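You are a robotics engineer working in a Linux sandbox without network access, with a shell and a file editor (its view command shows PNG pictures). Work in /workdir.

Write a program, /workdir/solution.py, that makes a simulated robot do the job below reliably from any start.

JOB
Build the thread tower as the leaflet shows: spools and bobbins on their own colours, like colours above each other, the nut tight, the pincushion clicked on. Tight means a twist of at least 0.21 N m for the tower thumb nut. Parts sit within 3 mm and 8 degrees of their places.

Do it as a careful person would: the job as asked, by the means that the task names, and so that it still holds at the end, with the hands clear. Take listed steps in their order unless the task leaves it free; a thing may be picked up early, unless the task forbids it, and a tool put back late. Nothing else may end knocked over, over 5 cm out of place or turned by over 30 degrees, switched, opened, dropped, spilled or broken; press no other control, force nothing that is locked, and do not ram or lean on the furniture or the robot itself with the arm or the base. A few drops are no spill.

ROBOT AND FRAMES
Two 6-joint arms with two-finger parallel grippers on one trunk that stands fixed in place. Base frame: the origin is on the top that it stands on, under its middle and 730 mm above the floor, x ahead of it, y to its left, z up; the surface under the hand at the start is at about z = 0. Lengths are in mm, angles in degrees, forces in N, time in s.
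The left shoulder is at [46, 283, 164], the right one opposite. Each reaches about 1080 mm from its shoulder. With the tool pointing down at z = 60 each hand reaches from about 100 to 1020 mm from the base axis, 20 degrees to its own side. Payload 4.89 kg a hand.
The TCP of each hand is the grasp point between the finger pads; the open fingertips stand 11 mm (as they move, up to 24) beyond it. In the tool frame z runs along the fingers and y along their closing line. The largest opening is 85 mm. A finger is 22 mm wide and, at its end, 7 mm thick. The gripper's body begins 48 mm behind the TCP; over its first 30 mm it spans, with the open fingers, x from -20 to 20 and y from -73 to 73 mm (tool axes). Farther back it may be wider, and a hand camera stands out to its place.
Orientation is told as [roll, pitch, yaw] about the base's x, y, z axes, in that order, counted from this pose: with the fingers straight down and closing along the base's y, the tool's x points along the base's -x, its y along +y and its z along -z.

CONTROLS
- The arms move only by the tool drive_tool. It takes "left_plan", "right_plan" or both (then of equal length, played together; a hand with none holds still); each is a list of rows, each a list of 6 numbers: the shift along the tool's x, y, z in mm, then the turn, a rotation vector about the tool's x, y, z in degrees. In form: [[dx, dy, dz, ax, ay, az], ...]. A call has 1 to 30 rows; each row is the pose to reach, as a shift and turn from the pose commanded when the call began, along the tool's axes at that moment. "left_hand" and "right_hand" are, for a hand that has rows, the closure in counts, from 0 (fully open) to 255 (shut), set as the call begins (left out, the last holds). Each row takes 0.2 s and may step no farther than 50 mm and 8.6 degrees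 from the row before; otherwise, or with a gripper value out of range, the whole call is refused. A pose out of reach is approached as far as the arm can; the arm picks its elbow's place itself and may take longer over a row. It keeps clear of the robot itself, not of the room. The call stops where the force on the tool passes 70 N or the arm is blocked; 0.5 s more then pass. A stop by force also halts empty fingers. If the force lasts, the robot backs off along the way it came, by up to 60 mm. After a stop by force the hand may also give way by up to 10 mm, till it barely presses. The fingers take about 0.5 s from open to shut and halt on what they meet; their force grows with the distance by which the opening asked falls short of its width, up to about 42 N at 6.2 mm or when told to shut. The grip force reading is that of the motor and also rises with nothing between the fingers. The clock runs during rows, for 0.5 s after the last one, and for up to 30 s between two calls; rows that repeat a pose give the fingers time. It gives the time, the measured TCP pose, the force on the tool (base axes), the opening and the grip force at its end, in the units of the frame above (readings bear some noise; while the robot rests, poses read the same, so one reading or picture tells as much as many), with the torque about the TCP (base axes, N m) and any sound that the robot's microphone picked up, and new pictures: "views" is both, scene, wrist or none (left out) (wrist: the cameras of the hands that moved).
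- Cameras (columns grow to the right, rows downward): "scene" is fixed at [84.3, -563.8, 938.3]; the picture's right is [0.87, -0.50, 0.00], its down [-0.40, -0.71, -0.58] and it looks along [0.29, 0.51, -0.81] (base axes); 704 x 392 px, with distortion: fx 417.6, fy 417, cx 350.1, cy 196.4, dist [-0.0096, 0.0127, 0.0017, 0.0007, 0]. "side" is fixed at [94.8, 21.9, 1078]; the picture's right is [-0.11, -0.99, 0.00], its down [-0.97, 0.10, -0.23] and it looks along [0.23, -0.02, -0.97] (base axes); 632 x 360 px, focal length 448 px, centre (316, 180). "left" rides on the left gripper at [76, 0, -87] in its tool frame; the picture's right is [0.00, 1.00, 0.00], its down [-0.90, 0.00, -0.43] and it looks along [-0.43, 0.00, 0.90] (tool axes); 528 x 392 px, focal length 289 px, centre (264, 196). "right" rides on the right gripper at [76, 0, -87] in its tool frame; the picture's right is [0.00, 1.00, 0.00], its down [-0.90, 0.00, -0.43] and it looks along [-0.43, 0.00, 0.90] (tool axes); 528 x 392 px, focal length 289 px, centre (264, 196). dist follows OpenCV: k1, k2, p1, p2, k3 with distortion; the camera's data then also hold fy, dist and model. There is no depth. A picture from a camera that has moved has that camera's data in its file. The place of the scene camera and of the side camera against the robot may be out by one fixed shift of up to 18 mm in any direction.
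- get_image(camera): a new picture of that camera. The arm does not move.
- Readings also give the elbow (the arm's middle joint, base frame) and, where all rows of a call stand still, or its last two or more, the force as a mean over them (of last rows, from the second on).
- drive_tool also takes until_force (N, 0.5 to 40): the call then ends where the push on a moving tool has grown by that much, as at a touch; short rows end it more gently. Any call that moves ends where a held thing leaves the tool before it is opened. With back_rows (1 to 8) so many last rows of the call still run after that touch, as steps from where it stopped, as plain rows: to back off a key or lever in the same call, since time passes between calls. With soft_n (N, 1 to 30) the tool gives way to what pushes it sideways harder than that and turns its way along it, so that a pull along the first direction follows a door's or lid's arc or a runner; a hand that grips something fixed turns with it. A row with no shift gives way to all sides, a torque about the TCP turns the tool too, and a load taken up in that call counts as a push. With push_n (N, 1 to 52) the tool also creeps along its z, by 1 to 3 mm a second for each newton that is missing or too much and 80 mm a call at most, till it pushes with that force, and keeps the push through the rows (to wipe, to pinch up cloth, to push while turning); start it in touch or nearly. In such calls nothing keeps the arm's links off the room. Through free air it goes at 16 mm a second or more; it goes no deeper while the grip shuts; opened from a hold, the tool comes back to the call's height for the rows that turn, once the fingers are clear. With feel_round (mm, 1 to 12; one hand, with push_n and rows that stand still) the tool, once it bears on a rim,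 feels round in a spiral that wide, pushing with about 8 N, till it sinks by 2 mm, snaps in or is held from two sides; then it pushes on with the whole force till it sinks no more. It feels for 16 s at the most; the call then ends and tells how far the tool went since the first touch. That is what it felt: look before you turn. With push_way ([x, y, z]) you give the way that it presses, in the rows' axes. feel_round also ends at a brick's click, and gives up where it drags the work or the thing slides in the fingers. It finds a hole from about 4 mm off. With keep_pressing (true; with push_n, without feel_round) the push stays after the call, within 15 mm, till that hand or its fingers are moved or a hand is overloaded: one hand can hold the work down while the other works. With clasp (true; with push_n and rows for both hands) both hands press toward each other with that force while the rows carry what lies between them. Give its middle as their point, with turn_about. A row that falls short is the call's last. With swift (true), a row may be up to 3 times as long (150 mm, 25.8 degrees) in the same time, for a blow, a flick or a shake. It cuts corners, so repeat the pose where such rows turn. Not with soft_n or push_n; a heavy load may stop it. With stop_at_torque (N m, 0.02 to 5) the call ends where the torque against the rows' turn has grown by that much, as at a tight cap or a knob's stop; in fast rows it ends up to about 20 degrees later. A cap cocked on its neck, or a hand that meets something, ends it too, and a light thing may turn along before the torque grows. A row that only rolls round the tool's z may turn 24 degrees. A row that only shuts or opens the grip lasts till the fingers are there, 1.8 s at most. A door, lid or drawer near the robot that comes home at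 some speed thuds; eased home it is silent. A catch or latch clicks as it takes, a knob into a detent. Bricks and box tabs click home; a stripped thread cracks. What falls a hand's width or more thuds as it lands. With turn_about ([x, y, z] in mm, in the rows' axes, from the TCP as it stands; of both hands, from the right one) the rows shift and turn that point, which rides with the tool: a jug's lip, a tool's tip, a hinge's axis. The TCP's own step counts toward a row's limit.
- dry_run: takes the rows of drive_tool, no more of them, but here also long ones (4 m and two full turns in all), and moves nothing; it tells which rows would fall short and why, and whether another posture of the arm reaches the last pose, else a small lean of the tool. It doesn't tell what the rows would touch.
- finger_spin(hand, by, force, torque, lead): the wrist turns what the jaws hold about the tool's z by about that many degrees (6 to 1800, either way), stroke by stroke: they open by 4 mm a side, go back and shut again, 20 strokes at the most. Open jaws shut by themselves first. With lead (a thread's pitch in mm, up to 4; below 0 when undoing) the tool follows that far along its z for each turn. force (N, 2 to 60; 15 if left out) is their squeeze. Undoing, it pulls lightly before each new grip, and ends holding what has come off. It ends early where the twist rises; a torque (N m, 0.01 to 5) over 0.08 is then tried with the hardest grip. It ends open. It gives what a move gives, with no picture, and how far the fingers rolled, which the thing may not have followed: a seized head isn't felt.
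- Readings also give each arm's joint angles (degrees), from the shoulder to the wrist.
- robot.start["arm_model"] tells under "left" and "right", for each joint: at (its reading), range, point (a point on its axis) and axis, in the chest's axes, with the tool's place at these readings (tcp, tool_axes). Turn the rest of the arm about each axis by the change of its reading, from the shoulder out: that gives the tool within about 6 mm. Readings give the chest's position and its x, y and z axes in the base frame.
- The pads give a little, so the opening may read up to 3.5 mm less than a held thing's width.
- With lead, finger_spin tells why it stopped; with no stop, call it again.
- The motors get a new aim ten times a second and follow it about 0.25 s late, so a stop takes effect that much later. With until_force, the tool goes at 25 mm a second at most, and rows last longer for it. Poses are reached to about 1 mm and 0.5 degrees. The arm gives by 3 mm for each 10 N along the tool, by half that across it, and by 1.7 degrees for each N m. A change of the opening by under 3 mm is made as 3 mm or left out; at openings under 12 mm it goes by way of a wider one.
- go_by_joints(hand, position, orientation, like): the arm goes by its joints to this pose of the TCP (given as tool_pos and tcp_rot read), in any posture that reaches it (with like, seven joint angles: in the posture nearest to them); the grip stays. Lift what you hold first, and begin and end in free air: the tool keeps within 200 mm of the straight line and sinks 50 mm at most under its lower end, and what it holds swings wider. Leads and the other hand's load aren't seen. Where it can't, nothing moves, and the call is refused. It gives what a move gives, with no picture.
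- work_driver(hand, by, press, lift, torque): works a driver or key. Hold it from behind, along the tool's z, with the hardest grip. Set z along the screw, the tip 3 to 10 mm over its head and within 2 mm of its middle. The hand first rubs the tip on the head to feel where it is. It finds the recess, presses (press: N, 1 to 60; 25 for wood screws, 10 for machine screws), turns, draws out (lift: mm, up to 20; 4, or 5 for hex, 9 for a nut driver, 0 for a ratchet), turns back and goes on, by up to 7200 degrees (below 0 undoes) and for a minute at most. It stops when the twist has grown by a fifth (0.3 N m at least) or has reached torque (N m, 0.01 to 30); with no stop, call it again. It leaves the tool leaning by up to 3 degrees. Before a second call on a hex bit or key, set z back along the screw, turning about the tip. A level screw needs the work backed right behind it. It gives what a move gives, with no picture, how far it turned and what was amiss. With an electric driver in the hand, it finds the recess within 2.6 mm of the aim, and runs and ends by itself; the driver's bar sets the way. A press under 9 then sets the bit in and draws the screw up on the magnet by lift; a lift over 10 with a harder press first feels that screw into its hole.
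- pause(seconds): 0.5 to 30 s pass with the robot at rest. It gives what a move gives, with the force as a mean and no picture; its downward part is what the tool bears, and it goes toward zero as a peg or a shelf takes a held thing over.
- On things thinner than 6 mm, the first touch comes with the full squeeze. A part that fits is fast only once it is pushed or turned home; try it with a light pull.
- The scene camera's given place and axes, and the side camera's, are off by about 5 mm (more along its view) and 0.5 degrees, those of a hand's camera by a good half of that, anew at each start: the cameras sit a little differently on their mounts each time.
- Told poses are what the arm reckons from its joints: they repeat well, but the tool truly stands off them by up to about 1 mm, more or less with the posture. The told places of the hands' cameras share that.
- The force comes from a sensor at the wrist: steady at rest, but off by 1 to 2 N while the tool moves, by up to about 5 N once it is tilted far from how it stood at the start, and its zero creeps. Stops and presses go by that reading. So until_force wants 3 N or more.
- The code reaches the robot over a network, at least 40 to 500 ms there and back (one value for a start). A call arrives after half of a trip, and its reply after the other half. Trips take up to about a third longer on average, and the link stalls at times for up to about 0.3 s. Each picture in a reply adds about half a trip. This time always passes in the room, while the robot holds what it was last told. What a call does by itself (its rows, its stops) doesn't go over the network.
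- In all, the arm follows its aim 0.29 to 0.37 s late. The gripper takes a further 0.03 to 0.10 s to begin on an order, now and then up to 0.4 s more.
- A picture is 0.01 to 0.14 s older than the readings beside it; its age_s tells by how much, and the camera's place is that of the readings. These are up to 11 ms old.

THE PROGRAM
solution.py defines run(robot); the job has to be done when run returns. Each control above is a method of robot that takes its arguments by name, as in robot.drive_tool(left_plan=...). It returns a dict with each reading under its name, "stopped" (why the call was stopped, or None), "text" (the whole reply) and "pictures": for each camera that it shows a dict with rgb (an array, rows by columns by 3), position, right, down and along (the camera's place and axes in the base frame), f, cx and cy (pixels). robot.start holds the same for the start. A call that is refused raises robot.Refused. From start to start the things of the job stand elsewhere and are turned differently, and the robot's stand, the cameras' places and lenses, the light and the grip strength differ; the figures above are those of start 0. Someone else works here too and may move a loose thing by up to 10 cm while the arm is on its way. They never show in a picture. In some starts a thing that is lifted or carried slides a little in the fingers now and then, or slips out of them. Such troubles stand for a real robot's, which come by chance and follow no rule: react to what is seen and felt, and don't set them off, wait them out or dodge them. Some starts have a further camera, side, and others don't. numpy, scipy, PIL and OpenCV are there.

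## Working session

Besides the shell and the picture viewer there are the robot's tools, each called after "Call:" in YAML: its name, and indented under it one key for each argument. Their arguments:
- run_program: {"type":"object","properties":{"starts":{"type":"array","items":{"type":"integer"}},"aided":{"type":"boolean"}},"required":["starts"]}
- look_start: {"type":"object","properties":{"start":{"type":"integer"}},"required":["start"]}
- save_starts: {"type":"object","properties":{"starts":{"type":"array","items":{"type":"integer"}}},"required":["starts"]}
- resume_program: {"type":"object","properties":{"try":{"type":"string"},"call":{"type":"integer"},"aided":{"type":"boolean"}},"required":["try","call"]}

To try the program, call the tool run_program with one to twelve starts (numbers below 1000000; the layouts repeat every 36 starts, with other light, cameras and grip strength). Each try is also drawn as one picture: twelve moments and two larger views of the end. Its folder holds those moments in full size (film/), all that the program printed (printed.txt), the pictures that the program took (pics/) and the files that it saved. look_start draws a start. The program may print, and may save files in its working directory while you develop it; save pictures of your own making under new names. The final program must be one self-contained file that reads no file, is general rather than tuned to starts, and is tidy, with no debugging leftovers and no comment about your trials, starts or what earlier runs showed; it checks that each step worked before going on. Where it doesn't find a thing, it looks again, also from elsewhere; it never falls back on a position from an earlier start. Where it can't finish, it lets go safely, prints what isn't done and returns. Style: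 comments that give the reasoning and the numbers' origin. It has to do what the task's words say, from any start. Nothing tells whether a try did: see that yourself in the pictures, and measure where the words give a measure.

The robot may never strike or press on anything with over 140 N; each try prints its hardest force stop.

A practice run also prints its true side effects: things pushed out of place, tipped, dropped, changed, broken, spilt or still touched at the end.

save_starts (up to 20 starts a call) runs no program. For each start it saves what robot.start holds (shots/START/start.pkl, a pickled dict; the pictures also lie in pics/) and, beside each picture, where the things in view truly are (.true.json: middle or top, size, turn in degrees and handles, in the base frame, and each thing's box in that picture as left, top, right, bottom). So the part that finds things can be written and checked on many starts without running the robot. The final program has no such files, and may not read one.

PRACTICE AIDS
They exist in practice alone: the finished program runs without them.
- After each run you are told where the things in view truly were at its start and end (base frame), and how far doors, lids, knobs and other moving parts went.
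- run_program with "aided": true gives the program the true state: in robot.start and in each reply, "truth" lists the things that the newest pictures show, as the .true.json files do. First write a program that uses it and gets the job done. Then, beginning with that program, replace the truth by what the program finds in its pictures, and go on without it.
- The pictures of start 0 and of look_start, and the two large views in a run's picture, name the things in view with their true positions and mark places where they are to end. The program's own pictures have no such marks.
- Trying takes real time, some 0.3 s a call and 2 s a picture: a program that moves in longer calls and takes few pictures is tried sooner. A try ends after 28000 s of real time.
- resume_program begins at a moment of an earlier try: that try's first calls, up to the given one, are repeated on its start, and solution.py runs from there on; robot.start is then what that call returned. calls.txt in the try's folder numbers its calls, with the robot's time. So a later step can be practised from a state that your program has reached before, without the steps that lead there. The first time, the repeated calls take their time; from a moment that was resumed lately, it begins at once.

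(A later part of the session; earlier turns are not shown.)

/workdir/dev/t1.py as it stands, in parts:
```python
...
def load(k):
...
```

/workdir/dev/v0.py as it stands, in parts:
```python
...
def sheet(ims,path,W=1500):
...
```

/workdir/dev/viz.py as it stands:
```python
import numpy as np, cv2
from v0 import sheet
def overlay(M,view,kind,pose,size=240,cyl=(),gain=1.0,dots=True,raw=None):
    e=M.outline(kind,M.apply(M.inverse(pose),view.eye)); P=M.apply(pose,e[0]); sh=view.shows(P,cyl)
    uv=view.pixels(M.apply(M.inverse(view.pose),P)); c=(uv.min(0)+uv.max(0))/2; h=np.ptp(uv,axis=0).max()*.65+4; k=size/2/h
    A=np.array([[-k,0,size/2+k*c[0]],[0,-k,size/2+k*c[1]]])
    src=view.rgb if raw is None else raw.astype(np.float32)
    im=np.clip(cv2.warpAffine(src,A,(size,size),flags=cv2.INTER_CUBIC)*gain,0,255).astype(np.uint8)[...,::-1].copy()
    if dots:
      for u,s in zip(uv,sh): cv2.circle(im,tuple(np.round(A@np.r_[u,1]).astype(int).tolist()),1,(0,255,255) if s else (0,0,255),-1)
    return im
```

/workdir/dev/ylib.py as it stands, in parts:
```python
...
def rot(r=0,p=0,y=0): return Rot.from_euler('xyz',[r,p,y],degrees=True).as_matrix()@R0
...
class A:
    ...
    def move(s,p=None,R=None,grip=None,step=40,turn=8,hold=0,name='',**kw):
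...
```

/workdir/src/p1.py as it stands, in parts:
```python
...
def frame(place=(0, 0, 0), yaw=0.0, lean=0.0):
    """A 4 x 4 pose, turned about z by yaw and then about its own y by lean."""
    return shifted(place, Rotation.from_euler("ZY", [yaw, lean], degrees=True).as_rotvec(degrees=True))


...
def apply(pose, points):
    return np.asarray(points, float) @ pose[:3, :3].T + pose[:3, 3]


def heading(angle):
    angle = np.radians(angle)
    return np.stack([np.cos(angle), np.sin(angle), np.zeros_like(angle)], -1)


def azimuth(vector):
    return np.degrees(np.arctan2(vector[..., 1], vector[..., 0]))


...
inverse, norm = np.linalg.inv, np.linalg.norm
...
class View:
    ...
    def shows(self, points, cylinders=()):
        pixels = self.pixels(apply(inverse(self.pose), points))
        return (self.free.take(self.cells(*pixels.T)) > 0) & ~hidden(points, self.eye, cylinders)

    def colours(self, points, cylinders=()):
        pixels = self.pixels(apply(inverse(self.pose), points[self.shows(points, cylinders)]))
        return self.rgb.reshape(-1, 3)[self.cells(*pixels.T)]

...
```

Call:
run_program:
  starts: [11]
  aided: true

```text
start 11: the program ran to its end; ended at 60 s after 812 calls; force stops 0; side effects: none; picture: runs/013_start11/film.png
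truly, at the start (base frame, mm): thread tower base middle [298.0, 16.0, 93.0], turned 81.0 degrees; wooden spool middle [358.0, 390.0, 30.0], turned -90.0 degrees; matching bobbin middle [174.0, 324.0, 13.0], turned -90.0 degrees; wooden spool middle [303.0, 376.0, 30.0], turned 157.0 degrees; matching bobbin middle [293.0, 240.0, 13.0], turned 149.0 degrees; wooden spool middle [358.0, 258.0, 30.0], turned -90.0 degrees; matching bobbin middle [174.0, 390.0, 13.0], turned -90.0 degrees; wooden spool middle [294.0, 324.0, 30.0], turned -90.0 degrees; matching bobbin middle [423.0, 296.0, 6.0], turned -9.0 degrees; wooden spool middle [346.0, 310.0, 30.0], turned 57.0 degrees; matching bobbin middle [413.0, 239.0, 6.0], turned -2.0 degrees; wooden spool middle [225.0, 272.0, 30.0], turned -152.0 degrees; matching bobbin middle [432.0, 376.0, 6.0], turned -113.0 degrees; long column middle [362.0, 184.0, 39.0], turned -114.0 degrees; short column middle [278.0, 196.0, 21.0], turned -90.0 degrees; bobbin tier middle [362.0, -332.0, 20.0], turned -90.0 degrees
truly, at the end (base frame, mm): thread tower base middle [298.0, 16.0, 93.0], turned 81.0 degrees; wooden spool middle [358.0, 390.0, 30.0], turned -90.0 degrees; matching bobbin middle [174.0, 324.0, 13.0], turned -90.0 degrees; wooden spool middle [303.0, 376.0, 30.0], turned 157.0 degrees; matching bobbin middle [293.0, 240.0, 13.0], turned 149.0 degrees; wooden spool middle [358.0, 258.0, 30.0], turned -90.0 degrees; matching bobbin middle [174.0, 390.0, 13.0], turned -90.0 degrees; wooden spool middle [294.0, 324.0, 30.0], turned -90.0 degrees; matching bobbin middle [423.0, 296.0, 6.0], turned -9.0 degrees; wooden spool middle [346.0, 310.0, 30.0], turned 57.0 degrees; matching bobbin middle [413.0, 239.0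, 6.0], turned -2.0 degrees; wooden spool middle [225.0, 272.0, 30.0], turned -152.0 degrees; matching bobbin middle [432.0, 376.0, 6.0], turned -113.0 degrees; long column middle [362.0, 184.0, 39.0], turned -114.0 degrees; short column middle [278.0, 196.0, 21.0], turned -90.0 degrees; bobbin tier middle [362.0, -332.0, 20.0], turned -90.0 degrees
 r [ 480. -330.  160.] err [ 0.  -0.1 -0.3] [ 0.3  -0.05  0.  ] F [0.4, 0.2, -0.1] T [-0.04, 0.05, 0.01] w 34.9 0.0 t 2.5
```

```bash
cd /workdir && python3 - <<'E'
import pickle,numpy as np,re,collections
out,am=pickle.load(open('runs/013_start11/log.pkl','rb'))
D={}
for p,yaw,lean,t in out:
    m=re.search(r'short: row ([\d, ]+)',t)
    if p[2]==28: D[tuple(p[:2]),lean,yaw]='#' if not m else ('o' if '3' not in m[1] else m[1][0])
print('      ',''.join('%-6d'%y for y in range(-210,151,45)))
for p in dict.fromkeys(k[0] for k in D):
    print(*p)
    for lean in (-50,-40,-30,30,40,50):
        print('%6d'%lean,' '.join(D.get((p,lean,y),'.') for y in range(-210,151,15)))
print(collections.Counter(t.split(';')[0] for *_,t in out))
E
```

```text
       -210  -165  -120  -75   -30   15    60    105   150   
174.0 -420.0
   -50 2 2 # # 3 3 3 3 3 . . . . . . . . . . . 3 3 3 3 2
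   -40 3 2 # # 3 3 3 3 . . . . . . . . . . . . . 3 3 3 2
   -30 3 2 # 3 3 3 . . . . . . . . . . . . . . . . . 3 2
    30 . . . . . . . . . . . 3 3 3 3 3 3 3 . . . . . . .
    40 . . . . . . . . . 3 3 3 3 3 # # 3 3 3 3 . . . . .
    50 . . . . . . . . 3 3 3 3 3 3 # # 3 3 3 3 3 . . . .
150.0 -370.0
   -50 3 3 2 3 3 3 3 3 3 3 . . . . . . . . . . . . . 3 3
   -40 3 3 2 3 3 3 3 3 3 . . . . . . . . . . . . . . . 3
   -30 . . 2 3 3 3 3 . . . . . . . . . . . . . . . . . .
    30 . . . . . . . . . . . . . . 3 3 3 3 3 . . . . . .
    40 . . . . . . . . . . . . 3 3 3 3 3 3 3 3 3 . . . .
    50 . . . . . . . . . . . 3 3 3 3 3 3 3 3 3 3 3 . . .
Counter({'every row is in reach': 524, "right hand would fall short: row 3 (row 3: the arm would meet the robot's body": 239, 'right hand would fall short: row 2, 3 (row 2: joint 6 at its end (1 is at the shoulder)': 23, 'right hand would fall short: row 3 (row 3: joint 6 at its end (1 is at the shoulder)': 23, "right hand would fall short: row 2, 3 (row 2: the arm would meet the robot's body": 2})
```

```bash
cd /workdir && cat > dev/t6.py <<'E'
import pickle,re,sys
sys.path.insert(0,'/workdir/src')
from p1 import *
from scipy.optimize import minimize
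np.set_printoptions(precision=0,suppress=True,linewidth=200)
out,am=pickle.load(open('/workdir/runs/013_start11/log.pkl','rb'))
def seg(P,a,b):
    t=np.clip((P-a)@(b-a)/((b-a)@(b-a)),0,1); return norm(P-a-t[:,None]*(b-a),axis=1)
X=[];Y=[];I=[];J=[]
for p,yaw,lean,t in out:
    T=frame(p-[60,-420,164],yaw,lean)@np.diag([-1.,1,-1,1]); up=-T[:3,2]; W2=T[:3,3]+242*up; D=norm(W2[:2])
    phi=azimuth(W2)-np.degrees(np.arcsin(min(1,133.3/D))); n=heading(phi+90)
    ax=np.cross(n,up); ax/=norm(ax); W1=W2-100*ax-133.3*n
    roll=np.degrees(np.arctan2(-T[:3,1]@ax,-T[:3,0]@ax))
    if 'joint 6' in t: J.append((roll,yaw-phi)); continue
    if '2, 3' in t: continue
    d=norm(W1); el=np.arctan2(W1[2],W1@heading(phi))+np.arccos((425**2+d*d-392**2)/(2*425*d)); E=425*(np.cos(el)*heading(phi)+[0,0,np.sin(el)])
    G=[apply(T,g) for g in ([[0,s*22,12] for s in(-1,1)],[[0,s*40,-30] for s in(-1,1)],[[0,s*50,-60] for s in(-1,1)],[[0,0,z] for z in(-90,-110,-130,-150)],[[0,0,z] for z in (-190,-215,-242,-260)],[[80,0,-97]])]
    f=[d]+[seg(g,a,b).min() for g in G for a,b in((np.array([0,0,-164.]),np.zeros(3)),(np.zeros(3),150*n),(138*n,138*n+E))]
    X.append(f);Y.append(t.startswith('every')); I.append((*p,yaw,lean))
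X=np.array(X);Y=np.array(Y)
names=['W1']+[a+'-'+b for a in('tip','mid','knuckle','body','wrist','cam') for b in('col','sh','up')]
th=X[Y].min(0)
v=X[~Y]<th
for n,t,c,u in zip(names,th,v.sum(0),(v&(v.sum(1)==1)[:,None]).sum(0)): print(n,round(t),c,u)
print('unexplained',(~v.any(1)).sum(),'of',len(v))
for x,i in list(zip(X[~Y][~v.any(1)],np.array(I)[~Y][~v.any(1)]))[:20]:
    o=np.argsort(x-th)[:3]; print(i,[(names[k],round((x-th)[k])) for k in o])
print(np.array(J)[:12].T)
E
python3 dev/t6.py
```

```text
W1 149 101 55
tip-col 80 8 0
tip-sh 90 25 1
tip-up 103 28 4
mid-col 102 45 6
mid-sh 100 28 0
mid-up 106 28 1
knuckle-col 103 29 0
knuckle-sh 103 28 0
knuckle-up 114 51 2
body-col 155 58 0
body-sh 137 67 0
body-up 140 57 0
wrist-col 207 56 0
wrist-sh 167 50 0
wrist-up 167 47 0
cam-col 104 20 0
cam-sh 93 63 5
cam-up 99 50 1
unexplained 31 of 239
[ 174. -420.   28. -150.  -50.] [('tip-col', 16), ('mid-col', 21), ('body-col', 22)]
[ 174. -420.   28. -135.  -50.] [('mid-col', 9), ('tip-col', 12), ('body-col', 15)]
[ 174. -420.   28. -150.  -40.] [('body-col', 12), ('tip-col', 17), ('mid-col', 17)]
[ 174. -420.   28. -135.  -40.] [('body-col', 5), ('mid-col', 6), ('W1', 7)]
[ 174. -420.   28. -165.  -30.] [('W1', 1), ('wrist-col', 2), ('body-col', 3)]
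[ 174. -420.   28.   30.   40.] [('cam-col', 11), ('body-col', 12), ('tip-col', 17)]
[ 174. -420.   28.   45.   40.] [('body-col', 5), ('mid-col', 6), ('W1', 7)]
[ 174. -420.   28.  -30.   50.] [('cam-sh', 9), ('cam-up', 15), ('tip-col', 16)]
[ 174. -420.   28.  -15.   50.] [('cam-sh', 21), ('tip-col', 21), ('body-col', 27)]
[ 174. -420.   28.   30.   50.] [('tip-col', 16), ('mid-col', 21), ('body-col', 22)]
[ 174. -420.   28.   45.   50.] [('mid-col', 9), ('tip-col', 12), ('body-col', 15)]
[ 150. -370.   28. -165.  -50.] [('tip-col', 11), ('body-col', 16), ('mid-col', 22)]
[ 150. -370.   28. -150.  -50.] [('tip-col', 16), ('body-col', 17), ('mid-col', 30)]
[ 150. -370.   28. -135.  -50.] [('tip-col', 10), ('body-col', 15), ('mid-col', 21)]
[ 150. -370.   28. -120.  -50.] [('tip-col', 5), ('mid-col', 10), ('body-col', 11)]
[ 150. -370.   28. -165.  -40.] [('body-col', 5), ('body-sh', 11), ('tip-col', 12)]
[ 150. -370.   28. -150.  -40.] [('body-col', 6), ('body-sh', 17), ('tip-col', 17)]
[ 150. -370.   28. -135.  -40.] [('body-col', 5), ('tip-col', 11), ('wrist-col', 16)]
[ 150. -370.   28. -120.  -40.] [('body-col', 1), ('tip-col', 6), ('mid-col', 7)]
[ 150. -370.   28.   45.   40.] [('cam-col', 0), ('cam-sh', 4), ('body-col', 5)]
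[[-170. -166. -176. -175. -172. -170. -166. -162. -173. -170. -166. -161.]
 [-164. -159.  186.  188.  192.  196. -162. -156.  190.  193.  198. -159.]]
```

```bash
cd /workdir/dev && cat > t7.py <<'E'
from t1 import *
from viz import *
import warnings; warnings.simplefilter('ignore')
ims=[]
for k in (1,3,5,12,14,16):
    o,T=load(k)
    xs,ys=np.arange(700,-120,-2.),np.arange(620,-620,-2.)
    P=np.stack(np.meshgrid(xs,ys,[7.],indexing='ij'),-1).reshape(-1,3)
    S=[]
    for h in o:
        for v in o[h][2][:8]:
            c=np.full((len(P),3),np.nan,np.float32); c[v.shows(P)]=v.colours(P); S.append(c)
    im=np.nan_to_num(np.nanmedian(S,0)).reshape(len(xs),len(ys),3).astype(np.uint8)[...,::-1].copy()
    for y in(0,420,-420): cv2.drawMarker(im,((620-y)//2,(700-(60 if y else 0))//2),(0,255,255))
    ims.append(im)
sheet(ims,'../tmp/a.png',W=1300)
E
python3 t7.py
```

```text
(no output)
```

View /workdir/tmp/a.png

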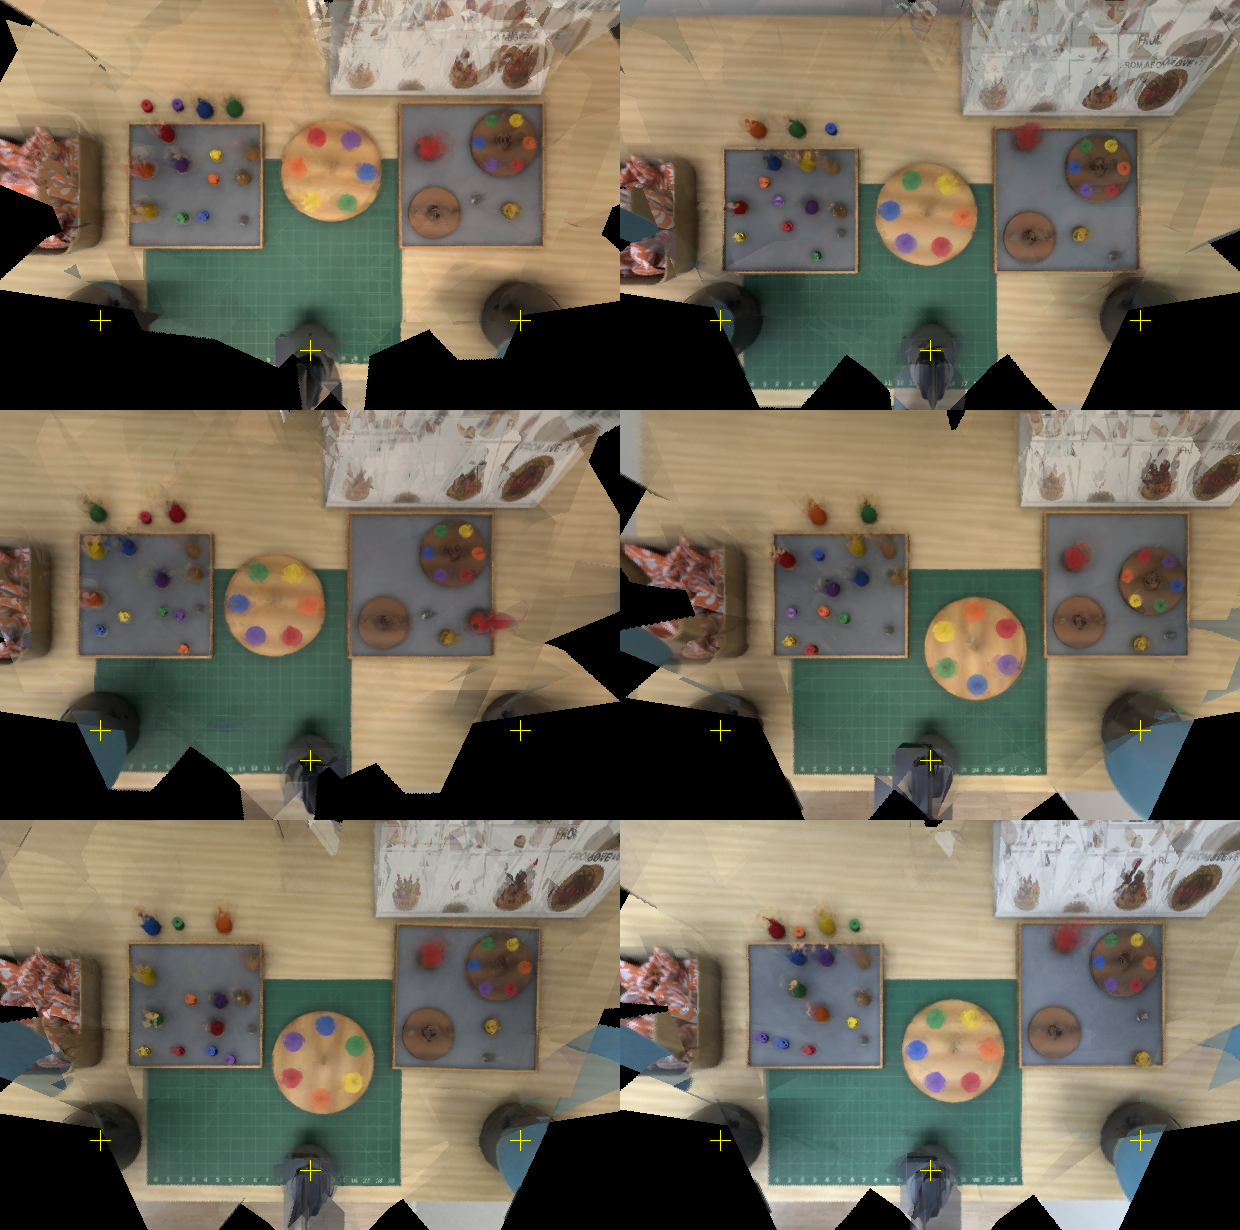

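```bash
cd /workdir && cat > dev/e10.py <<'E'
def run(robot):
    l=A(robot,'left'); r=A(robot,'right')
    r.move([480,-520,300],rot(0,0,0))
    l.move([380,0,260],rot(0,0,-45),grip=150)
    out=[]
    def test(p,yaw,lean,via):
          rows=[]
          for q,y in (([380,0,260],np.clip(yaw,-200,110)),(via,yaw),(p,yaw)):
            rows.append([*map(float,l.cR.T@(q-l.cp)),*map(float,Rot.from_matrix(l.cR.T@rot(0,lean,y)).as_rotvec(degrees=True))])
          out.append((p,yaw,lean,robot.dry_run(left_plan=rows)['text']))
    for p in ([156,-420,28],[160,-370,28],[200,-350,28],[145,-25,70]):
      for lean in (-30,0,20,40):
        for yaw in range(-225,106,15): test(np.array(p,float),yaw,lean,np.array(p)+[60,0,120])
    pickle.dump((out,robot.start['arm_model']),open('log.pkl','wb')); print(' '*1500)
E
cat dev/ylib.py dev/e10.py > solution.py
```

```text
(no output)
```

Call:
run_program:
  starts: [14]
  aided: true

```text
start 14: the program ran to its end; ended at 108 s after 370 calls; force stops 0; side effects: none; picture: runs/014_start14/film.png
truly, at the start (base frame, mm): thread tower base middle [216.0, -25.0, 93.0], turned 176.0 degrees; wooden spool middle [283.0, 185.0, 30.0], turned 110.0 degrees; matching bobbin middle [238.0, 260.0, 13.0], turned -90.0 degrees; wooden spool middle [491.0, 173.0, 23.0], turned -23.0 degrees; matching bobbin middle [339.0, 236.0, 13.0], turned -3.0 degrees; wooden spool middle [385.0, 322.0, 30.0], turned 18.0 degrees; matching bobbin middle [238.0, 326.0, 13.0], turned -90.0 degrees; wooden spool middle [302.0, 306.0, 30.0], turned 28.0 degrees; matching bobbin middle [494.0, 265.0, 6.0], turned -18.0 degrees; wooden spool middle [486.0, 316.0, 23.0], turned 155.0 degrees; matching bobbin middle [238.0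, 194.0, 13.0], turned -90.0 degrees; wooden spool middle [336.0, 179.0, 30.0], turned -114.0 degrees; matching bobbin middle [221.0, 157.0, 13.0], turned -62.0 degrees; long column middle [411.0, 115.0, 39.0], turned 129.0 degrees; short column middle [342.0, 132.0, 21.0], turned -90.0 degrees; bobbin tier middle [405.0, -375.0, 20.0], turned -91.0 degrees
truly, at the end (base frame, mm): thread tower base middle [216.0, -25.0, 93.0], turned 176.0 degrees; wooden spool middle [283.0, 185.0, 30.0], turned 110.0 degrees; matching bobbin middle [238.0, 260.0, 13.0], turned -90.0 degrees; wooden spool middle [491.0, 173.0, 23.0], turned -23.0 degrees; matching bobbin middle [339.0, 236.0, 13.0], turned -3.0 degrees; wooden spool middle [385.0, 322.0, 30.0], turned 18.0 degrees; matching bobbin middle [238.0, 326.0, 13.0], turned -90.0 degrees; wooden spool middle [302.0, 306.0, 30.0], turned 28.0 degrees; matching bobbin middle [494.0, 265.0, 6.0], turned -18.0 degrees; wooden spool middle [486.0, 316.0, 23.0], turned 155.0 degrees; matching bobbin middle [238.0, 194.0, 13.0], turned -90.0 degrees; wooden spool middle [336.0, 179.0, 30.0], turned -114.0 degrees; matching bobbin middle [221.0, 157.0, 13.0], turned -62.0 degrees; long column middle [411.0, 115.0, 39.0], turned 129.0 degrees; short column middle [342.0, 132.0, 21.0], turned -90.0 degrees; bobbin tier middle [405.0, -375.0, 20.0], turned -91.0 degrees
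 r [ 480. -520.  300.] err [ 0.1 -0.4  0.1] [0.2 0.  0.1] F [0.2, 0.2, -0.3] T [-0.03, 0.02, -0.01] w 85.2 0.1 t 2.4 
 l [380.   0. 260.] err [-0.4  0.1  0.1] [-0.07 -0.07  0.  ] F [0.4, -0.2, -0.2] T [0.04, 0.07, 0.0] w 35.6 0.0 t 5.3
```

```bash
cd /workdir && python3 - <<'E'
import pickle,numpy as np,re,collections
out,am=pickle.load(open('runs/014_start14/log.pkl','rb'))
D={}
for p,yaw,lean,t in out:
    m=re.search(r'short: row ([\d, ]+)',t)
    D[tuple(p[:2]),lean,yaw]='#' if not m else ('o' if '3' not in m[1] else m[1][0])
print('      ',''.join('%-6d'%y for y in range(-225,106,45)))
for p in dict.fromkeys(k[0] for k in D):
    print(*p)
    for lean in (-30,0,20,40):
        print('%6d'%lean,' '.join(D.get((p,lean,y),'.') for y in range(-225,106,15)))
print(collections.Counter(t.split(';')[0][-40:] for *_,t in out))
E
```

```text
       -225  -180  -135  -90   -45   0     45    90    
156.0 -420.0
   -30 2 2 2 3 3 3 2 2 2 2 2 2 2 2 2 2 2 2 2 2 2 2 2
     0 2 2 2 2 2 2 2 2 2 2 2 2 2 2 2 2 2 2 2 2 2 2 2
    20 2 2 2 2 2 2 2 2 2 2 2 2 2 2 3 3 3 3 2 2 2 2 2
    40 2 2 2 2 2 2 2 2 2 2 2 2 2 2 2 3 3 3 2 2 2 2 2
160.0 -370.0
   -30 2 2 2 2 2 2 2 2 2 2 2 2 2 2 2 2 2 2 2 2 2 2 2
     0 2 2 2 2 2 2 2 2 2 2 2 2 2 2 2 2 2 2 2 2 2 2 2
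    20 2 2 2 2 2 2 2 2 2 2 2 2 2 3 2 2 2 2 2 2 2 2 2
    40 2 2 2 2 2 2 2 2 2 2 2 2 2 2 2 2 2 2 2 2 2 2 2
200.0 -350.0
   -30 2 3 3 3 3 3 3 3 2 2 2 2 2 2 2 2 2 2 2 2 2 2 2
     0 3 3 3 3 3 3 3 2 2 2 3 3 2 2 2 2 2 3 3 2 2 2 3
    20 2 2 2 2 2 2 2 2 3 3 3 3 3 3 3 3 3 3 3 3 2 2 2
    40 2 2 2 2 2 2 2 2 2 2 2 2 2 2 3 3 3 3 3 3 2 2 2
145.0 -25.0
   -30 # # # # # # # # # # # # # # 3 3 # # # # # # #
     0 # # # # # # # # # # # # # # # # # # # # # # #
    20 # # # # # # # # # # # # # # # # # # # # # # #
    40 # # 3 3 3 3 # # # 3 # # # # # # # # # # # # #
Counter({'(row 2: the arm would meet the other arm': 200, 'every row is in reach': 85, '(row 3: the arm would meet the other arm': 47, 'oint 3 at its end (1 is at the shoulder)': 26, "w 3: the arm would meet the robot's body": 8, "w 2: the arm would meet the robot's body": 2})
```

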